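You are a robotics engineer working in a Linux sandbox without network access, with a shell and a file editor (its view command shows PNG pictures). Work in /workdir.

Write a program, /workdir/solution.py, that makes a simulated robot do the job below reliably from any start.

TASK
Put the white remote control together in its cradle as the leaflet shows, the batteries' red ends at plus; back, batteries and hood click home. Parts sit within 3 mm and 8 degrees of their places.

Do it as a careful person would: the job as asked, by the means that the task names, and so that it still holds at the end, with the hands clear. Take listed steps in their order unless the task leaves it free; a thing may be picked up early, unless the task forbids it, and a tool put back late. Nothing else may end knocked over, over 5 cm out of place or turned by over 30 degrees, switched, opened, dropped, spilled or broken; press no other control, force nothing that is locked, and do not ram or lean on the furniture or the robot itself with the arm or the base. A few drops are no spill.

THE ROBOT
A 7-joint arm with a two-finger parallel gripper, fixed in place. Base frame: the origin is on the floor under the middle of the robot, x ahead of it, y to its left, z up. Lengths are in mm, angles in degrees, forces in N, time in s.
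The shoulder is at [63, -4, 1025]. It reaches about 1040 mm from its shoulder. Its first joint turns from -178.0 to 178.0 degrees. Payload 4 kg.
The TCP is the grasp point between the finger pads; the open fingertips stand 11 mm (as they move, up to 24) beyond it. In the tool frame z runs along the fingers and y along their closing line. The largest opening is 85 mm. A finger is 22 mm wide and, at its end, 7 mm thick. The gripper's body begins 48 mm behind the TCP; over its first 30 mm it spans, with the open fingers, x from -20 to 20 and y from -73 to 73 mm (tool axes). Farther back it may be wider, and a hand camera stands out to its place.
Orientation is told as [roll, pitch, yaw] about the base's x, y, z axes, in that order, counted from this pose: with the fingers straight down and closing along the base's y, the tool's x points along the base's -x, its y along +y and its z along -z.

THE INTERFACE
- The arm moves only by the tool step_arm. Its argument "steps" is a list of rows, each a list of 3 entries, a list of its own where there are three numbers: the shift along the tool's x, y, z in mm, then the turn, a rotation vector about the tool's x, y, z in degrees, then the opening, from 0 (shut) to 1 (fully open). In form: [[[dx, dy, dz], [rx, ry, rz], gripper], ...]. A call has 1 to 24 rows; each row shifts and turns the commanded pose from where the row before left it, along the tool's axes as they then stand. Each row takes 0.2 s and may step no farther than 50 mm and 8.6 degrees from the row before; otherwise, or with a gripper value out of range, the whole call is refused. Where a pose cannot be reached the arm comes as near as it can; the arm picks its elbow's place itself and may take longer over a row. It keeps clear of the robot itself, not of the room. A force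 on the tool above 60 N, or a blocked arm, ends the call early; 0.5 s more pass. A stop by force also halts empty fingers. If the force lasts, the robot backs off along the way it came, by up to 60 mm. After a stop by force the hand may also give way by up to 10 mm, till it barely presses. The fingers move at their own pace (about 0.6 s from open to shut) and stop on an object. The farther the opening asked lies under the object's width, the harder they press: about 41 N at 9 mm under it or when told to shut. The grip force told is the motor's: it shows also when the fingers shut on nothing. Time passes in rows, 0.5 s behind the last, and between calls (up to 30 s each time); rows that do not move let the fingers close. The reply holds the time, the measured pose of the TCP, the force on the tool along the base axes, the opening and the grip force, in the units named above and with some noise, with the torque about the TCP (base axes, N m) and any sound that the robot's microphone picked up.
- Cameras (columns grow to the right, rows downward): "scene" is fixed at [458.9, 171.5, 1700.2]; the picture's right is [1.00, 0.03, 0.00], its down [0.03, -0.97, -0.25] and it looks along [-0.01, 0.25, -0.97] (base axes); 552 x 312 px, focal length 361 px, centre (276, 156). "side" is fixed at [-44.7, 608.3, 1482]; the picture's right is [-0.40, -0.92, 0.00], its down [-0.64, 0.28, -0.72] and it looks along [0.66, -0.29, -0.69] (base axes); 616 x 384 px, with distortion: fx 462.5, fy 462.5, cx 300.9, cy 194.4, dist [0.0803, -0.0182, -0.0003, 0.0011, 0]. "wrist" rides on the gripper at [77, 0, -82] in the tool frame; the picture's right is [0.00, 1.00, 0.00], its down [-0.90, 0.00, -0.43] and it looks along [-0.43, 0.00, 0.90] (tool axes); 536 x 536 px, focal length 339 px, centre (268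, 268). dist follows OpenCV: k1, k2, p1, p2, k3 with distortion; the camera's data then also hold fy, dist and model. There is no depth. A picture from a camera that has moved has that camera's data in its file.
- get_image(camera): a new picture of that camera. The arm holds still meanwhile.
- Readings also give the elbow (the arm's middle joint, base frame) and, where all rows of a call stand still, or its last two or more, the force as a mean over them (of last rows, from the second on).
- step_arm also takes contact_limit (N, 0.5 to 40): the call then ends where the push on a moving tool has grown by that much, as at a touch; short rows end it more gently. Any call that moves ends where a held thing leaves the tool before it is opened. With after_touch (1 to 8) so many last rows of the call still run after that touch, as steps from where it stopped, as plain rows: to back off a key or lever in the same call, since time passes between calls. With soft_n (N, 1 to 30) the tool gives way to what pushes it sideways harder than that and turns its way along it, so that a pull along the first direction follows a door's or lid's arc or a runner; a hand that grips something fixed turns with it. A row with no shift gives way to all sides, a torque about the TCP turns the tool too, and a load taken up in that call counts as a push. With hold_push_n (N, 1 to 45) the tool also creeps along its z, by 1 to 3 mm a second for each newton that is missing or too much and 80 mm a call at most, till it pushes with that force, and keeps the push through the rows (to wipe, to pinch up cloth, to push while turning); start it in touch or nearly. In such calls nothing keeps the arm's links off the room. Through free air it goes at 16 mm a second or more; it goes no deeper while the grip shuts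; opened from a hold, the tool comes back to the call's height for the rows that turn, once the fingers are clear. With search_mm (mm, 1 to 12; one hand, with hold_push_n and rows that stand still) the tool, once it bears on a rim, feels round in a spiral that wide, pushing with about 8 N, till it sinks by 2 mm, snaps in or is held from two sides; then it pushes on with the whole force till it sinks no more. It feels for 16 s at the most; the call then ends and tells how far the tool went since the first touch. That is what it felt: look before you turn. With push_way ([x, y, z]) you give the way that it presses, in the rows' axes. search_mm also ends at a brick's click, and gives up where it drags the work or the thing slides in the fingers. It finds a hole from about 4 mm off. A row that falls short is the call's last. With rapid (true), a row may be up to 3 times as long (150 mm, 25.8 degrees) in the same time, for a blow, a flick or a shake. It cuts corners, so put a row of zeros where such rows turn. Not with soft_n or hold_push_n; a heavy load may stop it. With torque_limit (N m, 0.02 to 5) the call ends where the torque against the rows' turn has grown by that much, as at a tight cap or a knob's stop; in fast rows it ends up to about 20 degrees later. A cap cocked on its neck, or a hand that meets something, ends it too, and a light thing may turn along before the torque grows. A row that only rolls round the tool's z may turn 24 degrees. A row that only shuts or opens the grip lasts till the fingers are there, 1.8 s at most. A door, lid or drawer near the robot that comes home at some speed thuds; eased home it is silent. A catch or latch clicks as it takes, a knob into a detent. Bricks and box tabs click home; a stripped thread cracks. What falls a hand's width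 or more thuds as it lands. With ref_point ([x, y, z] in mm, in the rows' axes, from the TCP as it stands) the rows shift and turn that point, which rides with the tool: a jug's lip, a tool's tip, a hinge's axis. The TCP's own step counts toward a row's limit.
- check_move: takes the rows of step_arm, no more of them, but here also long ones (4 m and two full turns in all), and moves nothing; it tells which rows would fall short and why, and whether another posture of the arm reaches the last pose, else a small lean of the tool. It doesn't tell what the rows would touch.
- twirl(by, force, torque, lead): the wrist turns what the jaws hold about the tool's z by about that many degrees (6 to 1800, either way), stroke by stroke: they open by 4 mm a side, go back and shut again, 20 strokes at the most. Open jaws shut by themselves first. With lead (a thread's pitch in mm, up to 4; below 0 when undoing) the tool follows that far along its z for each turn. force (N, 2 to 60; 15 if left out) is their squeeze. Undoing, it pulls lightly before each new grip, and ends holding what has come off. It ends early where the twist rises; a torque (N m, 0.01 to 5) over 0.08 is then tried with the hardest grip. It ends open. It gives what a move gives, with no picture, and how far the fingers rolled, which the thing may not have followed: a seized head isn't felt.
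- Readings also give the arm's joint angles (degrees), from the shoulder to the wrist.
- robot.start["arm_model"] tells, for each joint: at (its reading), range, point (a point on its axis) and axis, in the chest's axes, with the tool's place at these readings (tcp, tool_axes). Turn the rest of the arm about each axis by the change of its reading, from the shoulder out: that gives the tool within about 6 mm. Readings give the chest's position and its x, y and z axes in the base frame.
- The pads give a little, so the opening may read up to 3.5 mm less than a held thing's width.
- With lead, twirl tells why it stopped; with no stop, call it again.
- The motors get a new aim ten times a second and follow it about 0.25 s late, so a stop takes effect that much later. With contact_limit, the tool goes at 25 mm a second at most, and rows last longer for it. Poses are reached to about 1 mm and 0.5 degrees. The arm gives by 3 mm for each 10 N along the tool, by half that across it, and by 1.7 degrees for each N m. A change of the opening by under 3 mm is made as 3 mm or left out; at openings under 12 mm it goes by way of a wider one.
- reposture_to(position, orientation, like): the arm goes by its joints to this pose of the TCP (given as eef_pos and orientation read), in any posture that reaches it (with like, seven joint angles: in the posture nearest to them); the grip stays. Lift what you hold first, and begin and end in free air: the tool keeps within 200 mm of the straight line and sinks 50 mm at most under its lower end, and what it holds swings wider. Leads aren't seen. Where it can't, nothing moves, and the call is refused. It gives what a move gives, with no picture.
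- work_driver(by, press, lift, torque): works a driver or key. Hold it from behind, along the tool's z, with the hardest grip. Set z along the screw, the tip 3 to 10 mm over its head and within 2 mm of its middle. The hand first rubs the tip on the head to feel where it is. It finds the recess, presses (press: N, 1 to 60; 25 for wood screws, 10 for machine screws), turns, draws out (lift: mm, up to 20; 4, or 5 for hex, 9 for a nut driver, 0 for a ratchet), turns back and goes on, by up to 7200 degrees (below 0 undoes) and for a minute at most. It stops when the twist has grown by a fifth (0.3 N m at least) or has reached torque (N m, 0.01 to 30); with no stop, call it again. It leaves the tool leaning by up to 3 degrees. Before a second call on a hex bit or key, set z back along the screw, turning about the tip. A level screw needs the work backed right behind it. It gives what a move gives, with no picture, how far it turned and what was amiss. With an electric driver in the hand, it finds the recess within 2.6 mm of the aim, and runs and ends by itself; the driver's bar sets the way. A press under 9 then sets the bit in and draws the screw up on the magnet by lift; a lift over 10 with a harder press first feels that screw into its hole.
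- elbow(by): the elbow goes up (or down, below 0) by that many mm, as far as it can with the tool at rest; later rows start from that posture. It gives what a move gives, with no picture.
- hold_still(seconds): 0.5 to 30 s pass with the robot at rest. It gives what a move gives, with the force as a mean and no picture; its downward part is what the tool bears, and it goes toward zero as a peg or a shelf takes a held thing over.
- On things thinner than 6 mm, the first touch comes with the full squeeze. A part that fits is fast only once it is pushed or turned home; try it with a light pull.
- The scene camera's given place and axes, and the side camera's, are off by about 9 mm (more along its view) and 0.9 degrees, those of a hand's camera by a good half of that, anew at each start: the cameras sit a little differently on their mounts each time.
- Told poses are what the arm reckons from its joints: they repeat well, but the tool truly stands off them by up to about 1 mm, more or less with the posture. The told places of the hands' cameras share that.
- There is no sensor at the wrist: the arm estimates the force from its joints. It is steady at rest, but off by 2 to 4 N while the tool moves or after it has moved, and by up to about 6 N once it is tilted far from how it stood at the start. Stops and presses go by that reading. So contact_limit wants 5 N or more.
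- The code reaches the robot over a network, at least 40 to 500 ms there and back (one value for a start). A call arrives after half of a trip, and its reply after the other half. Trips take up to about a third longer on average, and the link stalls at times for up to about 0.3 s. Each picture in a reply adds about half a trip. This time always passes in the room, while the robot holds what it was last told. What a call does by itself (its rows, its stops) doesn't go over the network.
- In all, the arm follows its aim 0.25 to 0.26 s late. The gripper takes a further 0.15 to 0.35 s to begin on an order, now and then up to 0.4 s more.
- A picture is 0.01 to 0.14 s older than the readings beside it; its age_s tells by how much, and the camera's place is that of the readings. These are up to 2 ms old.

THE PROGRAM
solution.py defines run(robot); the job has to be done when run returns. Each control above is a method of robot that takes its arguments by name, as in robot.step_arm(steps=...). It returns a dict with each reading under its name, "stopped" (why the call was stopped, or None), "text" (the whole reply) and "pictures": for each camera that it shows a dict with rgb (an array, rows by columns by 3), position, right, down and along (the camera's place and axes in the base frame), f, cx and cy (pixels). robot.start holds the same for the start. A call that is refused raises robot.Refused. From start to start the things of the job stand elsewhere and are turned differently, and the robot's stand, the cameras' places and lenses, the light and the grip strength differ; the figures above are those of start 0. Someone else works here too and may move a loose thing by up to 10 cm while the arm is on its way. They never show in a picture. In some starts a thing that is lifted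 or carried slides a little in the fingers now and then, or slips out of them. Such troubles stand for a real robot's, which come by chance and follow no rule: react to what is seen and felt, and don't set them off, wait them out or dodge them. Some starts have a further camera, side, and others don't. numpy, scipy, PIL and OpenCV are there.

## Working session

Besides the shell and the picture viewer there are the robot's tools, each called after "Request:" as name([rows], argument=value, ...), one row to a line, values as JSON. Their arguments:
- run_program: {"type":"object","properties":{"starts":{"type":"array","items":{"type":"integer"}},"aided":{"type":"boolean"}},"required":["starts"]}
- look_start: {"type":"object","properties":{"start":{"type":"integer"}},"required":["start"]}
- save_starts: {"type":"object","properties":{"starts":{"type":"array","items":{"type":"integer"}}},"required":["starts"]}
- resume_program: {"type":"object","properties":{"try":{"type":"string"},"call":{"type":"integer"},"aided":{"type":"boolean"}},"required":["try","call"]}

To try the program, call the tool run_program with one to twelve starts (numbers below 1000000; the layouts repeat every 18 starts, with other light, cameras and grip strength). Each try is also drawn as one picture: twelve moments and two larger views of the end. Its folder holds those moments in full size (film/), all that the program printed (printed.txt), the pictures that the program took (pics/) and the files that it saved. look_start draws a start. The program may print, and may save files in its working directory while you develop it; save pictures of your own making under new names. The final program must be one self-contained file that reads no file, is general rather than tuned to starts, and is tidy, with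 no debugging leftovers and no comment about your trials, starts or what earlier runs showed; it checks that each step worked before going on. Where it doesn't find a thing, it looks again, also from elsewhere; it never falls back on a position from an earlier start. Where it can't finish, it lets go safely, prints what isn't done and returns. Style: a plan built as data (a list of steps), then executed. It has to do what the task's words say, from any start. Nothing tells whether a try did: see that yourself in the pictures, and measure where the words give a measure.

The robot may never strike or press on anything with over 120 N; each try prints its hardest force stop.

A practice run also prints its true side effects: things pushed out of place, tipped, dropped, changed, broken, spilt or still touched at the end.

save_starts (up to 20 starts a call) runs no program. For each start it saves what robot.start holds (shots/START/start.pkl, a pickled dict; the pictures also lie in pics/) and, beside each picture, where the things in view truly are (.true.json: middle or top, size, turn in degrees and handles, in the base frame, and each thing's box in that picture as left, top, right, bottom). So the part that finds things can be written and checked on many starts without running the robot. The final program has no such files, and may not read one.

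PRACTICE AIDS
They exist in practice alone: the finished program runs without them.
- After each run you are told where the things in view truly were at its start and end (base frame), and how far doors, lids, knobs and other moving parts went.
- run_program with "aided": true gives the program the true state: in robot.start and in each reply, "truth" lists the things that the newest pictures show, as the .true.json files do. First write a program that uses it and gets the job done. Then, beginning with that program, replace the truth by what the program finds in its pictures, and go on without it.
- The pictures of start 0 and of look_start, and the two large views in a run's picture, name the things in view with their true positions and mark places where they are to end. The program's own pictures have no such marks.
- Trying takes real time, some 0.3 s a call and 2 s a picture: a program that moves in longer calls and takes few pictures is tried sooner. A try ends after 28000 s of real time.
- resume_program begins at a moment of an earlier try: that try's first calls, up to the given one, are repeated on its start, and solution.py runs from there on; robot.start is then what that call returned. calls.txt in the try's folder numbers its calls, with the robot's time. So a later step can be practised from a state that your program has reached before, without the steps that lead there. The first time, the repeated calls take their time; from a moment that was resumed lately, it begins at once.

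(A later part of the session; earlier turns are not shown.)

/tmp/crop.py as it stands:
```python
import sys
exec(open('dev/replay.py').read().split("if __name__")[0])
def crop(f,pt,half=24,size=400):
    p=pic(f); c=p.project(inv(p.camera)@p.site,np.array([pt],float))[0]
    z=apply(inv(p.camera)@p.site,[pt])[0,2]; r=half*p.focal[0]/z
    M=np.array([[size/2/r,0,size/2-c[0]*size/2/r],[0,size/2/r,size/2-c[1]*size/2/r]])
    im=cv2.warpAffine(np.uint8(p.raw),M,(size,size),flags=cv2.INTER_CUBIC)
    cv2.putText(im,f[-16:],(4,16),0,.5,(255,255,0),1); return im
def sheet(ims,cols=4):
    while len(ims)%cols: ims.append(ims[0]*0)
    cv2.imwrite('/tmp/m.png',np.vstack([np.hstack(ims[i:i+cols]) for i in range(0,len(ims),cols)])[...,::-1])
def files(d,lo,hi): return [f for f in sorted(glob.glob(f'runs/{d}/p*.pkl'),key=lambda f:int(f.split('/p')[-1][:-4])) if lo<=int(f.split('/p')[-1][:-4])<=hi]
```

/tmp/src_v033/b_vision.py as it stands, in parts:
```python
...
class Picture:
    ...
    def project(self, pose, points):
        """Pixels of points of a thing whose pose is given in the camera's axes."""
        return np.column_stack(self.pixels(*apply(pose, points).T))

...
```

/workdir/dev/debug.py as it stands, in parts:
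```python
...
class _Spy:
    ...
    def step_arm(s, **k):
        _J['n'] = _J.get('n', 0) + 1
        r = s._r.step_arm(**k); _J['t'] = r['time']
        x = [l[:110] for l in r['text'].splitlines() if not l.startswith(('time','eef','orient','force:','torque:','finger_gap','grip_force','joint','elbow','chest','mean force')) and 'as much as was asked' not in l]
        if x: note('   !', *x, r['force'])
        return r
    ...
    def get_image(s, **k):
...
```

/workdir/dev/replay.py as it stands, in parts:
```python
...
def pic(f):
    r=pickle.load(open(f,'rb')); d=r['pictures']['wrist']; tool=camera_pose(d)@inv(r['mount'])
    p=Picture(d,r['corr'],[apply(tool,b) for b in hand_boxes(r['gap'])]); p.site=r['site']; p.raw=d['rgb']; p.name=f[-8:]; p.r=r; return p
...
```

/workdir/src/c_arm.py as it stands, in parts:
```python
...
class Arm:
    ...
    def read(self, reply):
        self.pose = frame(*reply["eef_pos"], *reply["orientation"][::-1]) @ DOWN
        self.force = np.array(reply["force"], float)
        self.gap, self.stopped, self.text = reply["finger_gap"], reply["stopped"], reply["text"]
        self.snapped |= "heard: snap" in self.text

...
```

Request:
resume_program(try="040_start2016", call=171, aided=true)

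```text
start 2016: the program ran to its end; ended at 211 s after 1 calls; force stops 0; side effects: none; picture: runs/041_start2016/film.png
truly, at the start (base frame, mm): round blue rocker middle [332.0, 530.0, 785.0], turned -45.0 degrees; black key mat middle [392.0, 470.0, 785.0], turned -45.0 degrees; green circuit board middle [428.0, 590.0, 789.0], turned -45.0 degrees; red window middle [658.0, 361.0, 788.0], turned -45.0 degrees; back shell middle [573.0, 297.0, 787.0], turned -45.0 degrees; yellow battery middle [686.0, 297.0, 785.0], turned -45.0 degrees; yellow battery middle [721.0, 332.0, 785.0], turned -45.0 degrees; white battery hood middle [460.0, 403.0, 784.0], turned -45.0 degrees; thick cradle board middle [523.0, 424.0, 766.0], turned -45.0 degrees; front shell middle [555.0, 456.0, 791.0], turned -45.0 degrees
truly, at the end (base frame, mm): round blue rocker middle [552.0, 460.0, 787.0], turned -45.0 degrees; black key mat middle [589.0, 423.0, 787.0], turned -45.0 degrees; green circuit board middle [428.0, 590.0, 789.0], turned -45.0 degrees; red window middle [658.0, 361.0, 788.0], turned -45.0 degrees; back shell middle [573.0, 297.0, 787.0], turned -45.0 degrees; yellow battery middle [686.0, 297.0, 785.0], turned -45.0 degrees; yellow battery middle [721.0, 332.0, 785.0], turned -45.0 degrees; white battery hood middle [460.0, 403.0, 784.0], turned -45.0 degrees; front shell middle [555.0, 456.0, 791.0], turned -45.0 degrees; thick cradle board middle [523.0, 424.0, 766.0], turned -45.0 degrees; remote leaflet middle [701.0, 623.0, 873.0], turned -43.0 degrees; wipe pack lid middle [481.0, 927.0, 790.0], turned to -0.0 degrees (shut 0.0, open 150.0); wet wipe pack middle [481.0, 926.0, 766.0], turned 157.0 degrees; blue bottle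 cap middle [832.0, 746.0, 898.0], turned -135.0 degrees
truly, parts that move: wipe pack lid turns from 0 (shut) to 150 (open) degrees: -0 at the start, -0 to -0 on the way, -0 at the end
time: 210.1
eef_pos: [450.9, 568.4, 819.0]
orientation: [-0.2, 4.1, -45.2]
force: [-0.1, -0.6, -1.3]
torque: [0.17, 0.02, 0.01]
finger_gap: 45.9
grip_force: 0.0
joint angles: [53.8, 65.1, 1.0, 38.5, -5.1, 76.0, 82.6]
elbow: [290.1, 305.1, 1202.0]
joints allow a turn about the tool's z of: [270.0, -100.0]
chest position: [-0.1, 0.1, 1024.9]
chest axes: [[1.0, 0.0, 0.0], [0.0, 1.0, 0.0], [0.0, 0.0, 1.0]]
{'name': 'green circuit board', 'centre': [428.0, 590.0, 789.0], 'size': [103.0, 39.0, 6.0], 'yaw': -45.0, 'tilt': 0, 'foot_top_z': [786.0, 792.0]}
```

Request:
resume_program(try="040_start2016", call=179, aided=true)

```text
start 2016: the program ran to its end; ended at 222 s after 1 calls; force stops 0; side effects: none; picture: runs/042_start2016/film.png
truly, at the start (base frame, mm): round blue rocker middle [332.0, 530.0, 785.0], turned -45.0 degrees; black key mat middle [392.0, 470.0, 785.0], turned -45.0 degrees; green circuit board middle [428.0, 590.0, 789.0], turned -45.0 degrees; red window middle [658.0, 361.0, 788.0], turned -45.0 degrees; back shell middle [573.0, 297.0, 787.0], turned -45.0 degrees; yellow battery middle [686.0, 297.0, 785.0], turned -45.0 degrees; yellow battery middle [721.0, 332.0, 785.0], turned -45.0 degrees; white battery hood middle [460.0, 403.0, 784.0], turned -45.0 degrees; thick cradle board middle [523.0, 424.0, 766.0], turned -45.0 degrees; front shell middle [555.0, 456.0, 791.0], turned -45.0 degrees
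truly, at the end (base frame, mm): round blue rocker middle [552.0, 460.0, 787.0], turned -45.0 degrees; black key mat middle [589.0, 423.0, 787.0], turned -45.0 degrees; green circuit board middle [428.0, 590.0, 789.0], turned -45.0 degrees; red window middle [658.0, 361.0, 788.0], turned -45.0 degrees; back shell middle [573.0, 297.0, 787.0], turned -45.0 degrees; yellow battery middle [686.0, 297.0, 785.0], turned -45.0 degrees; yellow battery middle [721.0, 332.0, 785.0], turned -45.0 degrees; white battery hood middle [460.0, 403.0, 784.0], turned -45.0 degrees; front shell middle [555.0, 456.0, 791.0], turned -45.0 degrees; thick cradle board middle [523.0, 424.0, 766.0], turned -45.0 degrees; remote leaflet middle [701.0, 623.0, 873.0], turned -43.0 degrees; wipe pack lid middle [481.0, 927.0, 790.0], turned to -0.0 degrees (shut 0.0, open 150.0); wet wipe pack middle [481.0, 926.0, 766.0], turned 157.0 degrees; blue bottle cap middle [832.0, 746.0, 898.0], turned -135.0 degrees
truly, parts that move: wipe pack lid turns from 0 (shut) to 150 (open) degrees: -0 at the start, -0 to -0 on the way, -0 at the end
time: 221.4
eef_pos: [450.4, 568.3, 807.1]
orientation: [-0.2, 4.0, -45.2]
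force: [-1.5, -0.6, -0.5]
torque: [0.29, -0.25, -0.05]
finger_gap: 45.9
grip_force: 0.0
joint angles: [53.9, 65.7, 0.8, 39.5, -4.9, 74.5, 82.6]
elbow: [290.1, 306.1, 1198.0]
joints allow a turn about the tool's z of: [270.0, -100.0]
chest position: [-0.1, 0.1, 1024.9]
chest axes: [[1.0, 0.0, 0.0], [0.0, 1.0, 0.0], [0.0, 0.0, 1.0]]
{'name': 'green circuit board', 'centre': [428.0, 590.0, 789.0], 'size': [103.0, 39.0, 6.0], 'yaw': -45.0, 'tilt': 0, 'foot_top_z': [786.0, 792.0]}
```

```bash
cd /workdir && cat > solution.py <<'E'
def run(robot):
    print(robot.start["text"])
    r = robot.get_image(camera="wrist")
    for t in r["truth"]:
        if "green" in t["name"]: print(t)
E
ls runs/042_start2016/pics | tail -3; for d in runs/040_* runs/034_*; do awk '/== circuit/,/== window/' $d/log.txt | grep -E "grip" | head -1 | cut -c1-90; done
```

```text
213_wrist.json
213_wrist.png
[193|210] grip [ 0.34 -0.01 -0.17 -0.    0.1   0.05] 38.70
[182|180] grip [ 0.13 -0.11 -0.41  0.15 -0.12 -0.11] 38.80
[192|206] grip [-0.2  -0.19 -0.01  0.19  0.04 -0.07] 39.10
[178|212] grip [-0.25 -0.05  0.07 -0.    0.08  0.03] 38.80
[197|213] grip [-0.07  0.07  0.19  0.06  0.04  0.05] 39.30
[180|180] grip [ 0.06 -0.03 -0.19  0.16  0.13 -0.17] 38.70
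[180|223] grip [-0.64  2.06  5.93 -0.14  0.05  0.23] 31.90
[176|169] grip [ 0.   -0.12  0.05  0.24 -0.02  0.21] 38.80
[191|197] grip [ 0.3   0.03 -0.06 -0.11 -0.07 -0.01] 38.80
[179|201] grip [ 0.05  0.14  0.15 -0.03 -0.04 -0.03] 39.10
[178|171] grip [-0.1   0.25  0.39 -0.07 -0.17  0.07] 38.80
[197|230] grip [-0.16  0.03 -0.35  0.12 -0.06  0.04] 38.70
[203|201] grip [-0.1  -0.22 -0.02 -0.07  0.29 -0.16] 39.20
[186|240] grip [-0.31  0.2   0.42  0.08 -0.09 -0.02] 39.30
[183|174] grip [ 0.14 -0.03 -0.26  0.11 -0.07 -0.  ] 38.80
[180|200] grip [-0.19  0.07  0.1  -0.08 -0.05 -0.18] 38.70
[184|181] grip [ 0.11  0.24 -0.15  0.22  0.02  0.07] 39.20
[182|178] grip [-0.27 -0.04  0.19  0.1  -0.02  0.13] 38.80
[187|235] grip [ 0.08  0.4  -0.08 -0.14 -0.02 -0.06] 39.10
[183|217] grip [-0.26  0.16 -0.26 -0.09 -0.05 -0.01] 39.30
[179|237] grip [-0.04 -0.23  0.04  0.11  0.06 -0.07] 38.80
[192|203] grip [-0.28 -0.01  0.14 -0.05  0.14 -0.04] 38.70
[182|185] grip [ 0.09  0.07  0.25 -0.01  0.06 -0.09] 38.80
[186|214] grip [ 0.02 -0.05 -0.11 -0.07 -0.07 -0.22] 38.90
```

Request:
resume_program(try="040_start2016", call=180, aided=true)

```text
start 2016: the program ran to its end; ended at 223 s after 1 calls; force stops 0; side effects: rc circuit is still touched; picture: runs/043_start2016/film.png
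truly, at the start (base frame, mm): round blue rocker middle [332.0, 530.0, 785.0], turned -45.0 degrees; black key mat middle [392.0, 470.0, 785.0], turned -45.0 degrees; green circuit board middle [428.0, 590.0, 789.0], turned -45.0 degrees; red window middle [658.0, 361.0, 788.0], turned -45.0 degrees; back shell middle [573.0, 297.0, 787.0], turned -45.0 degrees; yellow battery middle [686.0, 297.0, 785.0], turned -45.0 degrees; yellow battery middle [721.0, 332.0, 785.0], turned -45.0 degrees; white battery hood middle [460.0, 403.0, 784.0], turned -45.0 degrees; thick cradle board middle [523.0, 424.0, 766.0], turned -45.0 degrees; front shell middle [555.0, 456.0, 791.0], turned -45.0 degrees
truly, at the end (base frame, mm): round blue rocker middle [552.0, 460.0, 787.0], turned -45.0 degrees; black key mat middle [589.0, 423.0, 787.0], turned -45.0 degrees; green circuit board middle [415.0, 577.0, 794.0], turned -45.0 degrees; red window middle [658.0, 361.0, 788.0], turned -45.0 degrees; back shell middle [573.0, 297.0, 787.0], turned -45.0 degrees; yellow battery middle [686.0, 297.0, 785.0], turned -45.0 degrees; yellow battery middle [721.0, 332.0, 785.0], turned -45.0 degrees; white battery hood middle [460.0, 403.0, 784.0], turned -45.0 degrees; front shell middle [555.0, 456.0, 791.0], turned -45.0 degrees; thick cradle board middle [523.0, 424.0, 766.0], turned -45.0 degrees; remote leaflet middle [701.0, 623.0, 873.0], turned -43.0 degrees; wipe pack lid middle [481.0, 927.0, 790.0], turned to -0.0 degrees (shut 0.0, open 150.0); wet wipe pack middle [481.0, 926.0, 766.0], turned 157.0 degrees; blue bottle cap middle [832.0, 746.0, 898.0], turned -135.0 degrees
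truly, parts that move: wipe pack lid turns from 0 (shut) to 150 (open) degrees: -0 at the start, -0 to -0 on the way, -0 at the end
time: 222.9
eef_pos: [451.9, 569.7, 812.9]
orientation: [0.1, 4.0, -45.2]
force: [0.4, 1.5, 0.9]
mean force: [-1.36, -0.35, 1.08]
torque: [-0.14, 0.01, -0.17]
finger_gap: 31.9
grip_force: 0.0
joint angles: [53.9, 65.5, 0.8, 38.7, -4.8, 75.1, 82.5]
elbow: [289.9, 306.0, 1199.0]
joints allow a turn about the tool's z of: [270.0, -100.0]
chest position: [-0.2, 0.0, 1024.9]
chest axes: [[1.0, 0.0, 0.0001], [0.0, 1.0, 0.0002], [-0.0001, -0.0002, 1.0]]
{'name': 'green circuit board', 'centre': [415.0, 577.0, 794.0], 'size': [103.0, 39.0, 6.0], 'yaw': -45.0, 'tilt': 90, 'foot_top_z': [774.0, 813.0]}
```

```bash
cd /workdir && for d in runs/040_* ; do echo $d $(grep " cal " $d/log.txt | tail -1 | cut -c1-90) $(awk '/== circuit/,/== window/' $d/log.txt | grep -E "seen" | head -1 | cut -c1-90); done; python - <<'E'
import pickle,glob
print(sorted(glob.glob('/workdir/runs/043_start2016/pics/*'))[-2:],sorted(glob.glob('/workdir/runs/042_start2016/pics/*'))[-2:])
import cv2,numpy as np
a=cv2.imread(sorted(glob.glob('/workdir/runs/042_start2016/pics/*wrist.png'))[-1]);b=cv2.imread(sorted(glob.glob('/workdir/runs/043_start2016/pics/*wrist.png'))[-1])
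cv2.imwrite('/tmp/m.png',cv2.resize(np.hstack([a[60:400,100:440],b[60:400,100:440]]),None,fx=2.2,fy=2.2,interpolation=cv2.INTER_CUBIC))
E
```

```text
runs/040_start2002 [47|50] cal 7 [413.99 384.98 775.52 -45.03] [-3.6 7.9 1.82 0.12 0.36 0.18] 1.00 0.3 [186|201] seen [-184.26 5.03 14.12 -0.01 -0.1 -0.35] q0.99 s0.99
runs/040_start2011 [49|49] cal 6 [413.37 597.15 774.52 -44.98] [-2.46 5.37 -1.23 0.24 -0.1 -0.58] 1.00 0.1 [174|170] seen [-185.07 4.91 13.54 -0. -0.08 -0.32] q0.99 s0.99
runs/040_start2012 [48|52] cal 7 [519.72 491.49 774.64 -44.95] [ 2.46 -3.72 -0.39 -0.17 0.12 0.05] 1.00 0.2 [174|186] seen [-185.35 4.88 13.64 0.08 -0.04 0.06] q0.99 s0.98
runs/040_start2013 [45|53] cal 7 [377.14 492.27 774.57 -44.8 ] [ 0.85 5.25 8.6 -0.7 0.06 0.29] 1.00 0.2 [169|200] seen [-184.72 5.34 13.72 0.09 0.32 -0.03] q0.98 s0.99
runs/040_start2014 [45|47] cal 7 [484.27 527.08 774.59 -44.99] [ 0.02 -0.02 10.45 -0.48 0.11 -0.4 ] 1.00 0.1 [180|194] seen [-184.72 4.87 13.65 -0.04 0.26 0.45] q0.98 s0.98
runs/040_start2015 [48|48] cal 7 [342.93 456.18 774.22 -44.92] [-3.7 -1.41 8.74 -0.45 0.71 0.31] 1.00 0.1 [172|171] seen [-184.7 4.9 13.76 0.07 -0.03 -0.15] q0.98 s0.98
runs/040_start2016 [49|60] cal 7 [555.45 455.86 774.72 -45.1 ] [ 0.45 2.1 0.23 -0.17 -0.15 0.34] 1.00 0.2 [168|206] seen [-185.2 4.7 13.7 0.03 -0.05 -0.12] q0.98 s0.98
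runs/040_start3004 [48|46] cal 7 [484.21 527.33 774.77 -44.97] [-1.01 -6.07 2.19 -0.18 -0.2 -0.05] 1.00 0.3 [168|160] seen [-184.41 4.6 13.95 -0.08 0.12 0.47] q0.98 s0.98
runs/040_start3019 [47|47] cal 6 [413.35 597.95 774.33 -44.99] [-4.37 4.41 -3.82 -0.08 -0.69 -0.02] 1.00 0.1 [180|184] seen [-184.83 5.02 13.77 -0.12 0.27 -0.16] q0.99 s0.99
runs/040_start3021 [51|56] cal 7 [378.5 491.56 774.68 -44.9 ] [ 0.14 -0.5 -1.47 -0.2 0.31 0.34] 1.00 0.1 [173|193] seen [-185.1 5.01 13.55 0.02 -0.06 0.03] q0.99 s0.98
runs/040_start3023 [49|46] cal 7 [342.51 456.28 774.41 -44.94] [ 4.73 -6.32 1.76 -0.34 -0.42 -0.22] 1.00 0.1 [170|163] seen [-184.62 4.42 13.6 0.07 0.17 0.14] q0.96 s0.98
runs/040_start3030 [48|56] cal 7 [342.67 526.66 774.35 -44.98] [ 5.33 3.52 -6.42 0.34 0.16 -0.35] 1.00 0.1 [186|215] seen [-184.58 4.55 13.61 0.15 -0.14 -0.25] q0.97 s0.98
['/workdir/runs/043_start2016/pics/215_wrist.json', '/workdir/runs/043_start2016/pics/215_wrist.png'] ['/workdir/runs/042_start2016/pics/213_wrist.json', '/workdir/runs/042_start2016/pics/213_wrist.png']
```

View /tmp/m.png

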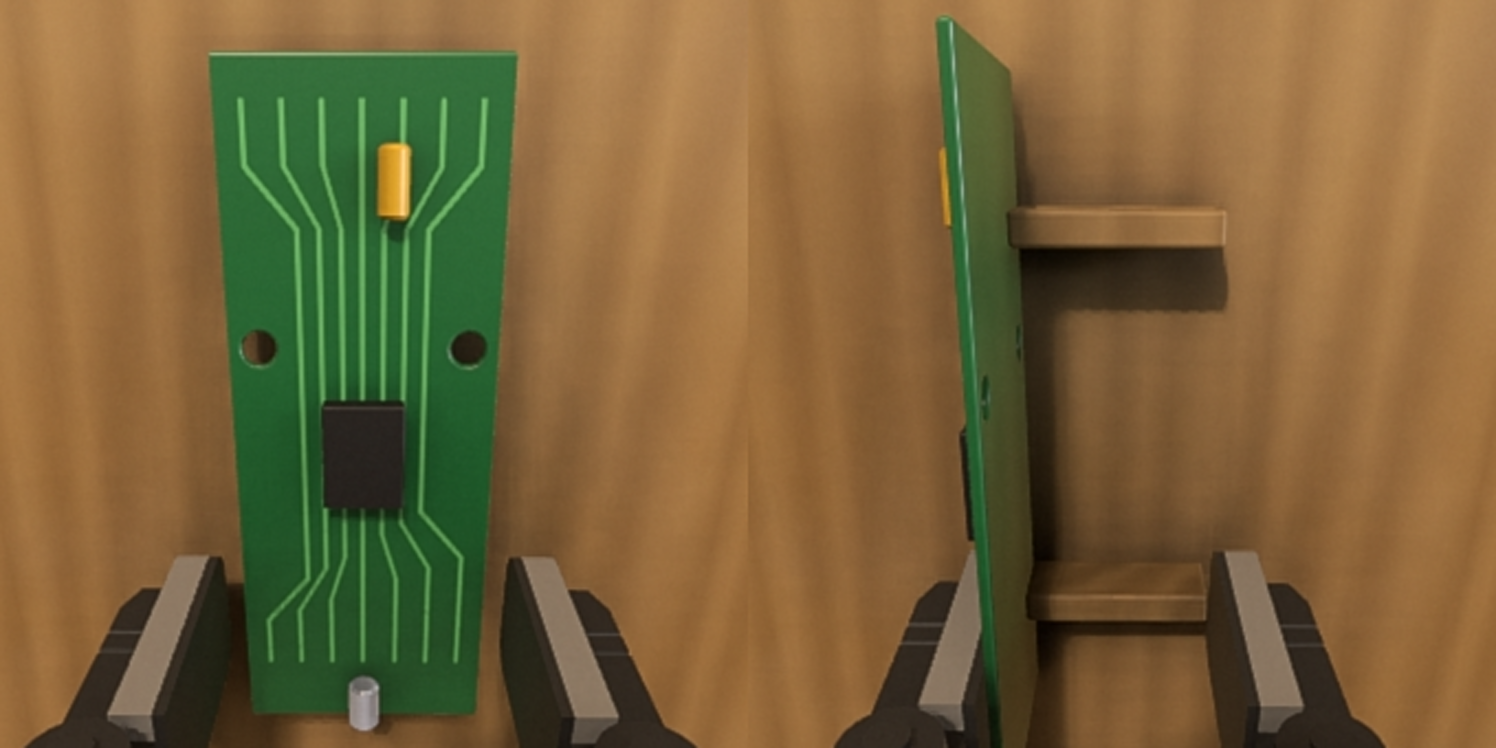

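```bash
cd /workdir && cat > solution.py <<'E'
import numpy as np
def run(robot):
    p0=np.array(robot.start["eef_pos"])
    for g in [36.5]*12+[35.5]*12+[34]*25:
        r=robot.step_arm(steps=[[[0,0,0],[0,0,0],g/85]])
        r2=robot.step_arm(steps=[[[0,0,0],[0,0,0],46/85]])
        print(g, np.round(r["eef_pos"]-p0,1), r["finger_gap"], r["grip_force"], r["force"], '|', np.round(r2["eef_pos"]-p0,1), r2["finger_gap"])
        if r["finger_gap"]<36: break
E
```

```text
(no output)
```

Request:
resume_program(try="040_start2016", call=179, aided=true)

```text
start 2016: the program ran to its end; ended at 227 s after 4 calls; force stops 0; side effects: rc circuit is still touched; picture: runs/044_start2016/film.png
truly, at the start (base frame, mm): round blue rocker middle [332.0, 530.0, 785.0], turned -45.0 degrees; black key mat middle [392.0, 470.0, 785.0], turned -45.0 degrees; green circuit board middle [428.0, 590.0, 789.0], turned -45.0 degrees; red window middle [658.0, 361.0, 788.0], turned -45.0 degrees; back shell middle [573.0, 297.0, 787.0], turned -45.0 degrees; yellow battery middle [686.0, 297.0, 785.0], turned -45.0 degrees; yellow battery middle [721.0, 332.0, 785.0], turned -45.0 degrees; white battery hood middle [460.0, 403.0, 784.0], turned -45.0 degrees; thick cradle board middle [523.0, 424.0, 766.0], turned -45.0 degrees; front shell middle [555.0, 456.0, 791.0], turned -45.0 degrees
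truly, at the end (base frame, mm): round blue rocker middle [552.0, 460.0, 787.0], turned -45.0 degrees; black key mat middle [589.0, 423.0, 787.0], turned -45.0 degrees; green circuit board middle [444.0, 605.0, 793.0], turned -45.0 degrees; red window middle [658.0, 361.0, 788.0], turned -45.0 degrees; back shell middle [573.0, 297.0, 787.0], turned -45.0 degrees; yellow battery middle [686.0, 297.0, 785.0], turned -45.0 degrees; yellow battery middle [721.0, 332.0, 785.0], turned -45.0 degrees; white battery hood middle [460.0, 403.0, 784.0], turned -45.0 degrees; front shell middle [555.0, 456.0, 791.0], turned -45.0 degrees; thick cradle board middle [523.0, 424.0, 766.0], turned -45.0 degrees; remote leaflet middle [701.0, 623.0, 873.0], turned -43.0 degrees; wipe pack lid middle [481.0, 927.0, 790.0], turned to -0.0 degrees (shut 0.0, open 150.0); wet wipe pack middle [481.0, 926.0, 766.0], turned 157.0 degrees; blue bottle cap middle [832.0, 746.0, 898.0], turned -135.0 degrees
truly, parts that move: wipe pack lid turns from 0 (shut) to 150 (open) degrees: -0 at the start, -0 to -0 on the way, -0 at the end
36.5 [0.  0.1 1. ] 38.9 16.1 [-1.4, -0.3, 1.3] | [-0.1 -0.2  0. ] 45.9
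36.5 [ 0.   0.  -0.1] 34.4 0.0 [-1.0, 1.1, -1.0] | [ 0.   0.  -0.1] 46.5
```

```bash
cd /workdir && cat > solution.py <<'E'
import numpy as np
def run(robot):
    p0=np.array(robot.start["eef_pos"]); at=0
    for deeper in (3,2,1.5,1,0.5,0,-0.5,-1,-1.5,-2):
        robot.step_arm(steps=[[[0,0,deeper-at],[0,0,0],46/85]]); at=deeper
        out=[]
        for g in [34]*12:
            r=robot.step_arm(steps=[[[0,0,0],[0,0,0],g/85]])
            r2=robot.step_arm(steps=[[[0,0,0],[0,0,0],46/85]])
            out.append(f'{r["eef_pos"][2]-p0[2]:.1f}/{r["finger_gap"]}')
            if r["finger_gap"]<36: break
        print(deeper,r["grip_force"],*out)
        if r["finger_gap"]<36: break
E
```

```text
(no output)
```

Request:
resume_program(try="040_start2016", call=179)

```text
start 2016: the program ran to its end; ended at 430 s after 142 calls; force stops 0; side effects: none; picture: runs/045_start2016/film.png
truly, at the start (base frame, mm): round blue rocker middle [332.0, 530.0, 785.0], turned -45.0 degrees; black key mat middle [392.0, 470.0, 785.0], turned -45.0 degrees; green circuit board middle [428.0, 590.0, 789.0], turned -45.0 degrees; red window middle [658.0, 361.0, 788.0], turned -45.0 degrees; back shell middle [573.0, 297.0, 787.0], turned -45.0 degrees; yellow battery middle [686.0, 297.0, 785.0], turned -45.0 degrees; yellow battery middle [721.0, 332.0, 785.0], turned -45.0 degrees; white battery hood middle [460.0, 403.0, 784.0], turned -45.0 degrees; thick cradle board middle [523.0, 424.0, 766.0], turned -45.0 degrees; front shell middle [555.0, 456.0, 791.0], turned -45.0 degrees
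truly, at the end (base frame, mm): round blue rocker middle [552.0, 460.0, 787.0], turned -45.0 degrees; black key mat middle [589.0, 423.0, 787.0], turned -45.0 degrees; green circuit board middle [426.0, 590.0, 789.0], turned -48.0 degrees; red window middle [658.0, 361.0, 788.0], turned -45.0 degrees; back shell middle [573.0, 297.0, 787.0], turned -45.0 degrees; yellow battery middle [686.0, 297.0, 785.0], turned -45.0 degrees; yellow battery middle [721.0, 332.0, 785.0], turned -45.0 degrees; white battery hood middle [460.0, 403.0, 784.0], turned -45.0 degrees; front shell middle [555.0, 456.0, 791.0], turned -45.0 degrees; thick cradle board middle [523.0, 424.0, 766.0], turned -45.0 degrees; remote leaflet middle [701.0, 623.0, 873.0], turned -43.0 degrees; wipe pack lid middle [481.0, 927.0, 790.0], turned to -0.0 degrees (shut 0.0, open 150.0); wet wipe pack middle [481.0, 926.0, 766.0], turned 157.0 degrees; blue bottle cap middle [832.0, 746.0, 898.0], turned -135.0 degrees
truly, parts that move: wipe pack lid turns from 0 (shut) to 150 (open) degrees: -0 at the start, -0 to -0 on the way, -0 at the end
3 27.2 -2.9/39.2 -3.0/39.2 -2.9/39.2 -2.8/39.2 -2.6/39.2 -2.5/39.2 -3.0/38.9 -2.9/38.9 -2.8/38.9 -2.7/38.9 -2.6/38.9 -2.5/38.9
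2 26.8 -1.8/38.9 -1.7/38.9 -1.6/38.9 -1.5/38.9 -2.0/38.9 -1.9/38.9 -1.8/38.9 -1.7/38.9 -1.5/38.9 -1.8/38.9 -1.8/38.9 -1.7/39.2
1.5 26.6 -1.6/38.9 -1.5/38.9 -1.4/38.9 -1.2/38.9 -1.2/38.9 -1.1/38.9 -1.0/38.9 -0.9/38.9 -0.9/38.9 -1.2/38.9 -1.1/38.9 -1.0/38.9
1 26.9 -0.9/38.9 -0.8/38.9 -0.8/38.9 -0.7/38.9 -0.6/38.9 -0.4/39.2 -1.1/39.2 -1.1/38.9 -1.0/38.9 -1.0/38.9 -0.9/38.9 -0.9/38.9
0.5 26.9 -0.8/38.9 -0.7/38.9 -0.7/38.9 -0.6/38.9 -0.6/38.9 -0.5/38.9 -0.3/38.9 -0.3/38.9 -0.2/38.9 -0.1/38.9 -0.4/38.9 -0.3/38.9
0 0.3 -0.2/38.9 -0.1/38.9 -0.1/38.9 0.0/38.9 0.0/39.2 0.1/39.2 1.2/38.9 4.0/33.9
```

Request:
resume_program(try="040_start2015", call=179)

```text
start 2015: the program ran to its end; ended at 379 s after 159 calls; force stops 0; side effects: none; picture: runs/046_start2015/film.png
truly, at the start (base frame, mm): round blue rocker middle [120.0, 530.0, 785.0], turned -45.0 degrees; black key mat middle [180.0, 470.0, 785.0], turned -45.0 degrees; green circuit board middle [216.0, 590.0, 789.0], turned -45.0 degrees; red window middle [445.0, 361.0, 788.0], turned -45.0 degrees; back shell middle [361.0, 297.0, 787.0], turned -45.0 degrees; yellow battery middle [474.0, 297.0, 785.0], turned -45.0 degrees; yellow battery middle [509.0, 332.0, 785.0], turned -45.0 degrees; white battery hood middle [247.0, 403.0, 784.0], turned -45.0 degrees; front shell middle [343.0, 456.0, 791.0], turned -45.0 degrees; thick cradle board middle [311.0, 424.0, 766.0], turned -45.0 degrees
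truly, at the end (base frame, mm): round blue rocker middle [340.0, 460.0, 787.0], turned -44.0 degrees; black key mat middle [377.0, 423.0, 787.0], turned -45.0 degrees; green circuit board middle [235.0, 610.0, 784.0], turned -45.0 degrees; red window middle [445.0, 361.0, 788.0], turned -45.0 degrees; back shell middle [361.0, 297.0, 787.0], turned -45.0 degrees; yellow battery middle [474.0, 297.0, 785.0], turned -45.0 degrees; yellow battery middle [509.0, 332.0, 785.0], turned -45.0 degrees; white battery hood middle [247.0, 403.0, 784.0], turned -45.0 degrees; front shell middle [343.0, 457.0, 791.0], turned -45.0 degrees; thick cradle board middle [311.0, 424.0, 766.0], turned -45.0 degrees; remote leaflet middle [496.0, 611.0, 873.0], turned -48.0 degrees; wipe pack lid middle [268.0, 927.0, 790.0], turned to -0.0 degrees (shut 0.0, open 150.0); wet wipe pack middle [268.0, 926.0, 766.0], turned 157.0 degrees
truly, parts that move: wipe pack lid turns from 0 (shut) to 150 (open) degrees: -0 at the start, -0 to -0 on the way, -0 at the end
3 19.5 -3.3/38.7 -3.2/38.7 -3.2/38.7 -3.1/38.7 -3.1/38.7 -3.1/38.7 -3.0/39.0 -3.0/39.0 -2.9/39.0 -2.9/39.0 -2.9/39.0 -3.7/39.0
2 19.5 -2.5/39.0 -2.4/39.0 -2.4/39.0 -2.3/39.0 -2.3/39.0 -2.2/39.0 -2.2/39.0 -2.2/39.0 -2.1/39.0 -2.1/39.0 -2.0/39.0 -2.0/39.0
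1.5 19.6 -1.8/39.0 -1.7/39.0 -1.7/39.0 -1.6/39.0 -1.5/39.0 -1.5/39.0 -1.4/39.0 -1.4/39.0 -1.4/39.0 -0.8/38.7 -0.9/38.7 -2.0/38.7
1 20.1 -0.7/38.7 -1.2/39.0 -1.2/39.0 -1.1/39.0 -1.1/39.0 -1.0/39.0 -1.0/38.7 -0.5/38.7 -1.2/39.0 -1.1/39.0 -1.1/38.7 -1.0/38.7
0.5 19.6 -0.9/38.7 -0.9/38.7 -0.8/38.7 -0.8/38.7 -0.7/38.7 -0.7/38.7 -0.6/38.7 -0.5/38.7 -0.5/38.7 -0.5/38.7 -0.4/38.7 -0.4/38.7
0 20.4 -0.4/38.7 -0.3/38.7 -0.3/38.7 -0.2/38.7 -0.1/38.7 -0.1/38.7 0.0/38.7 0.1/38.7 0.1/38.7 1.1/38.7 0.0/38.7 0.1/39.0
-0.5 0.1 0.3/38.7 0.3/38.7 1.0/38.7 1.4/33.9
```

```bash
cd /workdir && for s in 2015 2016; do grep -E "==|take|grip" runs/040_start$s/log.txt | head -26| cut -c1-100; done; sed -n '/== rocker/,/== key/p' runs/040_start2011/log.txt runs/040_start2013/log.txt | cut -c1-140
```

```text
[48|48] == rocker
[64|64] take [-0.  -0.  -3.5 -0.   0.  -0. ] 0.00 3.50 True
[76|77] grip [-0.07  0.15 -0.08 -0.11 -0.02 -0.1 ] 32.00
[106|109] == key mat
[125|124] take [-0.   0.  -3.5  0.   0.   0. ] 0.00 3.50 True
[132|132] grip [ 0.1  -0.   -0.16  0.01  0.02  0.  ] 38.70
[153|153] == circuit board
[172|171] take [30.   -0.   -3.55  0.    4.    0.  ] 0.00 3.90 True
[180|180] grip [ 0.06 -0.03 -0.19  0.16  0.13 -0.17] 38.70
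[223|225] == window
[239|241] take [ 0.   0.  -3.8 -0.   0.  -0. ] 0.00 3.80 True
[249|253] grip [ 0.03 -0.04 -0.03  0.11 -0.13 -0.05] 2.60
[270|274] == back
[286|288] take [10.  0. -7. -0.  0.  0.] 0.00 7.00 True
[294|299] grip [-0.06  0.22 -0.1   0.19  0.05  0.1 ] 48.00
[326|331] == battery
[345|349] take [ 0.  -0.  -3.8  0.   0.   0. ] 0.00 3.80 True
[351|356] grip [-0.13 -0.18 -0.03  0.18  0.    0.1 ] 9.90
[394|401] == battery
[413|419] take [ 0.   0.  -3.8 -0.   0.  -0. ] 0.00 3.80 True
[423|431] grip [-0.08  0.16 -0.32  0.11 -0.09  0.  ] 9.90
[467|476] == hood
[486|494] take [ 0.  -0.  -5.7  0.   0.   0. ] 0.00 5.70 True
[498|508] grip [-0.2  -0.23  0.38  0.14 -0.13  0.07] 48.00
[49|60] == rocker
[68|83] take [ 0.  -0.  -3.5  0.   0.   0. ] 0.00 3.50 True
[75|92] grip [-0.26  0.12  0.24  0.05 -0.17 -0.07] 31.90
[97|121] == key mat
[116|142] take [-0.  -0.  -3.5 -0.   0.  -0. ] 0.00 3.50 True
[126|156] grip [-0.05 -0.21  0.02  0.05 -0.02  0.03] 38.90
[152|188] == circuit board
[168|206] take [30.   -0.   -3.55  0.    4.   -0.  ] 0.00 3.90 True
[180|223] grip [-0.64  2.06  5.93 -0.14  0.05  0.23] 31.90
[254|317] take [27.5   0.   -3.73  0.    2.    0.  ] 0.85 3.90 True
[286|365] take [30.   -0.   -3.55 -0.    4.   -0.  ] 0.00 3.90 True
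[364|467] take [30.   -0.   -3.73  0.    2.   -0.  ] 4.00 3.90 True
[443|573] take [ 0.   -0.   -3.55  0.    4.   -0.  ] 7.00 3.90 False
[454|594] grip [-0.1   0.05  0.71  0.03 -0.25 -0.14] 38.90
[481|630] take [30.   -0.   -3.55 -0.    4.   -0.  ] 0.00 3.90 True
[487|640] grip [-0.21  0.02  0.3   0.19 -0.03 -0.09] 38.90
[547|732] take [-42.51   0.    -3.53   0.    -2.     0.  ] 14.81 3.70 False
[558|749] grip [-0.23 -0.09  0.21  0.02  0.05 -0.04] 38.90
[578|772] take [-42.51  -0.    -3.43   0.    -4.    -0.  ] 14.75 3.78 False
[584|784] grip [ 0.12 -0.03  0.41  0.22  0.16 -0.09] 38.90
[612|824] take [30.   -0.   -3.55  0.    4.    0.  ] 0.00 3.90 True
[619|833] grip [-0.22 -0.08  0.39  0.11 -0.07 -0.08] 38.90
[675|917] take [42.54 -0.12 -0.86 -0.    2.    0.  ] 31.68 1.03 False
[735|1007] take [40.03 -0.08 -0.99 -0.    2.    0.  ] 26.25 1.16 True
[743|1018] grip [ 0.11  0.24  0.07  0.11  0.01 -0.07] 37.50
[794|1092] take [40.04 -0.11 -1.08 -0.    2.    0.  ] 25.39 1.26 True
[49|49] == rocker
[53|53] follow [0.09 0.34 0.05 0.08] 1.00
[57|56] cand 0.87@[-209. -105.   13.  -90.] 0.87@[-215. -107.    4.  -90.] 0.81@[-204. -103.   23.  -90.]
[68|67] seen [-209.93 -104.91   14.44  -90.      0.48   -0.58] q1.00 s1.00 
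[68|67] take [ 0.   0.  -3.5 -0.   0.  -0. ] 0.00 3.50 True
[82|82] grip [ 0.08  0.29 -0.25  0.    0.02 -0.02] 32.00
[85|84] held [ 0.21  0.15 -0.25  0.   -1.07  0.05] q0.95 q0.95 q0.97
[88|88] held [-0.1  -0.12 -0.09 -0.   -0.14  0.04] q0.86 q0.86 q0.86
[90|91]    ! stopped in row 2: the held thing left the tool; the commanded pose is now the measured one [-1.8, 0.3, 1.4]
[90|91] TROUBLE the part slipped out of the fingers
[96|96] cand 0.92@[ -4.  -0.  14. -90.] 0.58@[ -2.   0.  14. -90.] 0.57@[ -5.  -4.  26. -90.]
[107|107] seen [ -4.77  -0.53  16.12 -90.     1.03  -0.4 ] q1.00 s1.00 
[107|107] == key mat
[45|53] == rocker
[49|58] follow [-0.36  0.42 -0.03  0.04] 1.00
[53|62] cand 0.86@[-208. -104.   16.  -90.] 0.86@[-216. -107.    4.  -90.] 0.82@[-203. -103.   25.  -90.]
[61|72] seen [-209.69 -105.02   14.77  -90.      0.45   -0.28] q1.00 s1.00 
[61|72] take [ 0.  -0.  -3.5 -0.   0.  -0. ] 0.00 3.50 True
[75|90] grip [-0.06  0.09  0.26 -0.14 -0.04 -0.02] 32.00
[78|92] held [-0.39 -0.04 -0.26 -0.   -0.8   0.  ] q1.00 q1.00 q0.97
[81|97] held [ 0.27 -0.07 -0.42 -0.   -0.4   0.04] q0.85 q0.05 q0.88
[87|105]    ! stopped in row 2: the held thing left the tool; the commanded pose is now the measured one [0.1, 0.2, 0.6]
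[87|105] TROUBLE the part slipped out of the fingers
[93|111] cand 0.92@[ -6.   0.  17. -90.] 0.52@[ -5.   4.  10. -90.] 0.47@[ -2.   1.  12. -90.]
[101|122] seen [ -5.18   0.2   16.55 -90.     0.87  -0.82] q1.00 s1.00 
[101|122] == key mat
```

```bash
cd /workdir && cat > solution.py <<'E'
import numpy as np
def run(robot):
    p0=np.array(robot.start["eef_pos"]); at=0; o=round(robot.start["finger_gap"]); w=o-7
    for deeper in (1.5,1,0.5,0,-0.5,-1,-1.5,-2,-2.5):
        robot.step_arm(steps=[[[0,0,deeper-at],[0,0,0],o/85]]); at=deeper
        out=[]
        for g in [w-4]*8:
            r=robot.step_arm(steps=[[[0,0,0],[0,0,0],g/85]])
            r2=robot.step_arm(steps=[[[0,0,0],[0,0,0],o/85]])
            out.append(f'{r["eef_pos"][2]-p0[2]:.1f}/{r["finger_gap"]}')
            if r["finger_gap"]<w-2.5: break
        print(deeper,r["grip_force"],*out)
        if r["finger_gap"]<w-2.5: break
E
```

```text
(no output)
```

Request:
resume_program(try="040_start2016", call=74)

```text
start 2016: the program ran to its end; ended at 229 s after 96 calls; force stops 0; side effects: rc pad is still touched; picture: runs/047_start2016/film.png
truly, at the start (base frame, mm): round blue rocker middle [332.0, 530.0, 785.0], turned -45.0 degrees; black key mat middle [392.0, 470.0, 785.0], turned -45.0 degrees; green circuit board middle [428.0, 590.0, 789.0], turned -45.0 degrees; red window middle [658.0, 361.0, 788.0], turned -45.0 degrees; back shell middle [573.0, 297.0, 787.0], turned -45.0 degrees; yellow battery middle [686.0, 297.0, 785.0], turned -45.0 degrees; yellow battery middle [721.0, 332.0, 785.0], turned -45.0 degrees; white battery hood middle [460.0, 403.0, 784.0], turned -45.0 degrees; thick cradle board middle [523.0, 424.0, 766.0], turned -45.0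 degrees; front shell middle [555.0, 456.0, 791.0], turned -45.0 degrees
truly, at the end (base frame, mm): round blue rocker middle [336.0, 527.0, 786.0], turned -47.0 degrees; black key mat middle [392.0, 470.0, 785.0], turned -45.0 degrees; green circuit board middle [428.0, 590.0, 789.0], turned -45.0 degrees; red window middle [658.0, 361.0, 788.0], turned -45.0 degrees; back shell middle [573.0, 297.0, 787.0], turned -45.0 degrees; yellow battery middle [686.0, 297.0, 785.0], turned -45.0 degrees; yellow battery middle [721.0, 332.0, 785.0], turned -45.0 degrees; white battery hood middle [460.0, 403.0, 784.0], turned -45.0 degrees; thick cradle board middle [523.0, 424.0, 766.0], turned -45.0 degrees; front shell middle [555.0, 456.0, 791.0], turned -45.0 degrees; remote leaflet middle [701.0, 623.0, 873.0], turned -43.0 degrees; wipe pack lid middle [481.0, 927.0, 790.0], turned to -0.0 degrees (shut 0.0, open 150.0); wet wipe pack middle [481.0, 926.0, 766.0], turned 157.0 degrees
truly, parts that move: wipe pack lid turns from 0 (shut) to 150 (open) degrees: -0 at the start, -0 to -0 on the way, -0 at the end
1.5 17.0 -0.7/31.9 -1.1/31.9 -1.1/31.9 -1.0/31.9 -1.0/31.9 -0.9/31.9 -0.8/31.9 -0.8/31.9
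1 18.1 -1.1/31.9 -1.0/31.9 -1.0/31.9 -0.9/31.9 -0.9/31.9 -0.8/31.9 -0.7/31.9 -0.6/31.9
0.5 17.7 -0.5/31.9 -0.5/31.9 -0.1/31.9 0.0/31.9 0.1/31.9 0.2/31.9 0.3/31.9 0.3/31.9
0 17.7 0.4/31.9 0.3/31.9 0.4/31.9 0.7/31.9 0.3/31.9 0.3/31.9 0.4/31.9 0.5/31.9
-0.5 18.1 1.0/31.9 1.1/31.9 1.2/31.9 1.0/31.9 1.1/31.9 1.2/31.9 1.0/31.9 1.0/31.9
-1 0.7 1.1/31.9 1.2/31.9 1.3/31.9 1.5/31.9 1.4/27.7
```

Request:
resume_program(try="040_start2016", call=125)

```text
start 2016: the program ran to its end; ended at 303 s after 105 calls; force stops 0; side effects: none; picture: runs/048_start2016/film.png
truly, at the start (base frame, mm): round blue rocker middle [332.0, 530.0, 785.0], turned -45.0 degrees; black key mat middle [392.0, 470.0, 785.0], turned -45.0 degrees; green circuit board middle [428.0, 590.0, 789.0], turned -45.0 degrees; red window middle [658.0, 361.0, 788.0], turned -45.0 degrees; back shell middle [573.0, 297.0, 787.0], turned -45.0 degrees; yellow battery middle [686.0, 297.0, 785.0], turned -45.0 degrees; yellow battery middle [721.0, 332.0, 785.0], turned -45.0 degrees; white battery hood middle [460.0, 403.0, 784.0], turned -45.0 degrees; thick cradle board middle [523.0, 424.0, 766.0], turned -45.0 degrees; front shell middle [555.0, 456.0, 791.0], turned -45.0 degrees
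truly, at the end (base frame, mm): round blue rocker middle [553.0, 460.0, 787.0], turned -35.0 degrees; black key mat middle [392.0, 471.0, 785.0], turned -45.0 degrees; green circuit board middle [428.0, 590.0, 789.0], turned -45.0 degrees; red window middle [658.0, 361.0, 788.0], turned -45.0 degrees; back shell middle [573.0, 297.0, 787.0], turned -45.0 degrees; yellow battery middle [686.0, 297.0, 785.0], turned -45.0 degrees; yellow battery middle [721.0, 332.0, 785.0], turned -45.0 degrees; white battery hood middle [460.0, 403.0, 784.0], turned -45.0 degrees; thick cradle board middle [523.0, 424.0, 766.0], turned -45.0 degrees; front shell middle [555.0, 456.0, 791.0], turned -45.0 degrees; remote leaflet middle [701.0, 623.0, 873.0], turned -43.0 degrees
truly, parts that move: wipe pack lid turns from 0 (shut) to 150 (open) degrees: -0 at the start, -0 to -0 on the way, -0 at the end
1.5 17.1 -0.9/38.9 -0.8/38.9 -0.7/39.2 -1.3/38.9 -1.2/38.9 -1.1/38.9 -1.0/38.9 -1.0/38.9
1 21.4 -0.9/38.9 -0.8/38.9 -0.8/38.9 -0.7/38.9 -0.6/38.9 -0.5/38.9 -0.4/38.9 -0.3/38.9
0.5 22.0 -0.3/38.9 -0.2/38.9 -0.3/38.9 -0.1/38.9 -0.1/38.9 0.0/38.9 0.0/38.9 0.1/38.9
0 22.2 0.1/38.9 0.1/38.9 0.2/38.9 0.3/38.9 0.3/38.9 0.4/38.9 0.4/38.9 0.5/38.9
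-0.5 21.5 0.5/38.9 0.5/38.9 0.6/38.9 0.6/38.9 0.7/38.9 0.7/38.9 0.8/38.9 0.8/38.9
-1 21.6 0.9/38.9 0.9/38.9 0.9/38.9 1.0/38.9 1.0/38.9 1.1/38.9 1.1/38.9 1.1/38.9
-1.5 0.0 4.1/35.3
```

```bash
cd /workdir && grep -n "def likeness" -B2 -A22 src/b_vision.py; grep -n "COLOURS\|def colour" -A22 src/b_vision.py | head -70; cat dev/replay.py | head -40; for d in runs/02[5-9]_* runs/03[0-4]_* runs/040_*; do [ -f $d/log.txt ] && awk '/== circuit/,/== window/' $d/log.txt | grep -E " seen " | grep -oE "q[0-9.]+ s[-0-9.]+" | sed "s|^|$d |"; done | grep -v 040_start2016 | awk '{q=substr($2,2); s=substr($3,2); print q*s, $0}' | sort -n | head -20
```

```text
179-
180-
181:def likeness(patches, pictures, poses):
182-    """How well the colours fit the patches at each of the poses, from 0 to 1."""
183-    scores = np.ones(len(poses))
184-    for colour, weight, points in patches:
185-        total, count = np.zeros((2, len(poses)))
186-        for picture in pictures:
187-            local = np.float32(inv(picture.camera)[:3] @ poses)
188-            places = local[:, :, :3] @ np.float32(points.T) + local[:, :, 3:]
189-            index = picture.index(*picture.pixels(*np.moveaxis(places, 1, 0)))
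190-            free, paint = picture.free.ravel()[index], picture.paints[colour].ravel()[index]
191-            total += ((paint if weight > 0 else 1 - paint) * free).sum(1)
192-            count += free.sum(1)
193-        unseen = np.maximum(0.6 * len(points) - count, 0)
194-        scores *= (0.05 + 0.95 * (total + 0.3 * unseen) / (count + unseen)) ** abs(weight)
195-    return scores
196-
197-
198-def search(shape, pictures, places, turns, steps, count=8):
199-    """The best few of the places, turned in these ways and improved with steps that shrink.
200-    Gives pairs of likeness and pose, the best first."""
201-    colour, _, points = shape.patches[0]
202-    middle = points[np.argsort(norm(points - points.mean(0), axis=1))[:1]]
203-    poses = np.concatenate([(places @ turn)[likeness([(colour, 1, middle)], pictures, places @ turn) > 0.4]
"""replays the 'seen' events of runs with the current recognise()"""
import sys,re
exec(open('dev/t.py').read()); note=lambda *a:None; exec(open('src/e_job.py').read())
def pic(f):
    r=pickle.load(open(f,'rb')); d=r['pictures']['wrist']; tool=camera_pose(d)@inv(r['mount'])
    p=Picture(d,r['corr'],[apply(tool,b) for b in hand_boxes(r['gap'])]); p.site=r['site']; p.raw=d['rgb']; p.name=f[-8:]; p.r=r; return p
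def events(d):
    ns=sorted(int(f.split('/p')[-1][:-4]) for f in glob.glob(f'runs/{d}/p*.pkl')); k=-1; cands=[]; ov=None
    for l in open(f'runs/{d}/log.txt'):
        n=int(re.match(r'\[(\d+)',l)[1])
        if '] == ' in l: k+=1; cands=[]
        elif '] cand' in l: cands=[np.array(c.split(),float) for c in re.findall(r'@\[([^\]]*)\]',l)]; ov=n
        elif '] take' in l or '] nudged' in l or '] touch' in l: cands=[]
        elif '] seen' in l:
            old=np.array(re.search(r'seen \[([^\]]*)\]',l)[1].split(),float); q=max(map(float,re.findall(r'q(\d\.\d\d)',l)))
            i=ns.index(n); c=cands.pop(0) if cands else None
            yield k,n,[f'runs/{d}/p{m:03d}.pkl' for m in ns[i-1:i+1]],c,f'runs/{d}/p{ov:03d}.pkl',old,q
def setup(k,fs,c,ov):
    ps=[pic(f) for f in fs]; S=ps[0].site; g=S@frame(*(PLAN[k].seat if c is None else c))
    way=np.array([0,0,1.]) if c is None else (g-pic(ov).camera)[:3,3]; z=numbers(inv(S)@g)[2]
    return ps,S,g,np.concatenate([frame(*way*(h-z)/way[2])@g@spread(span(9,3),span(9,3)) for h in np.arange(-31,44,3)])
if __name__=='__main__':
  for d in sys.argv[2:]:
    for k,n,fs,c,ov,old,q0 in events(d):
        if not eval(sys.argv[1]): continue
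        ps,S,g,places=setup(k,fs,c,ov); t=time.time(); part=PLAN[k].part
        T,q=recognise(part,ps,g,places); new=numbers(inv(S)@T)
        if np.abs(new-old)[:3].max()>.6 or np.abs(new-old)[3:].max()>1.5 or (q>.55)!=(q0>.55):
            print(d,n,part.name[:6],np.round(old,1),f'q{q0:.2f} ->',np.round(new,1),f'q{q:.2f} s{likeness(part.shape.patches,ps,T[None])[0]:.2f} t{time.time()-t:.1f}',flush=True)
0.7826 runs/028_start1013 q0.91 s0.86
0.8448 runs/028_start1015 q0.96 s0.88
0.8556 runs/034_start2010 q0.92 s0.93
0.8648 runs/034_start2003 q0.92 s0.94
0.874 runs/040_start2015 q0.92 s0.95
0.8742 runs/027_start1011 q0.93 s0.94
0.8742 runs/040_start2014 q0.94 s0.93
0.8835 runs/034_start2005 q0.93 s0.95
0.8836 runs/027_start1008 q0.94 s0.94
0.8836 runs/028_start1015 q0.94 s0.94
0.8836 runs/034_start2008 q0.94 s0.94
0.8836 runs/040_start3004 q0.94 s0.94
0.8928 runs/040_start3030 q0.93 s0.96
0.893 runs/028_start1016 q0.94 s0.95
0.893 runs/033_start1017 q0.94 s0.95
0.893 runs/034_start1018 q0.94 s0.95
0.893 runs/040_start2012 q0.95 s0.94
0.893 runs/040_start3023 q0.95 s0.94
0.9009 runs/028_start1017 q0.99 s0.91
0.9021 runs/028_start1016 q0.93 s0.97
```

```bash
cd /workdir && cat > /tmp/a.py <<'E'
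exec(open('/tmp/crop.py').read())
def ortho(f,x0,x1,y0,y1,z,k=6):
    p=pic(f); X,Y=np.meshgrid(np.arange(x0,x1,1/k),np.arange(y1,y0,-1/k))
    c=p.project(inv(p.camera)@p.site,np.c_[X.ravel(),Y.ravel(),np.full(X.size,z)]).astype(np.float32)
    im=cv2.remap(np.uint8(p.raw),c[:,0].reshape(X.shape),c[:,1].reshape(X.shape),cv2.INTER_CUBIC)
    for x in range(x0,x1,10):
        cv2.line(im,((x-x0)*k,0),((x-x0)*k,999),(0,255,255),1); cv2.putText(im,str(x),((x-x0)*k+2,12),0,.4,(255,255,255),1)
    for y in range(y0,y1,10):
        cv2.line(im,(0,(y1-y)*k),(1999,(y1-y)*k),(0,255,255),1); cv2.putText(im,str(y),(2,(y1-y)*k-2),0,.4,(255,255,255),1)
    return im
d='runs/040_start2016/'
sheet([ortho(d+'p164.pkl',-245,-125,-25,35,15.5),ortho(d+'p168.pkl',-245,-125,-25,35,15.5),ortho(d+'p192.pkl',-245,-125,-25,35,12),ortho(d+'p198.pkl',-245,-125,-25,35,12)],2)
E
python /tmp/a.py
```

```text
(no output)
```

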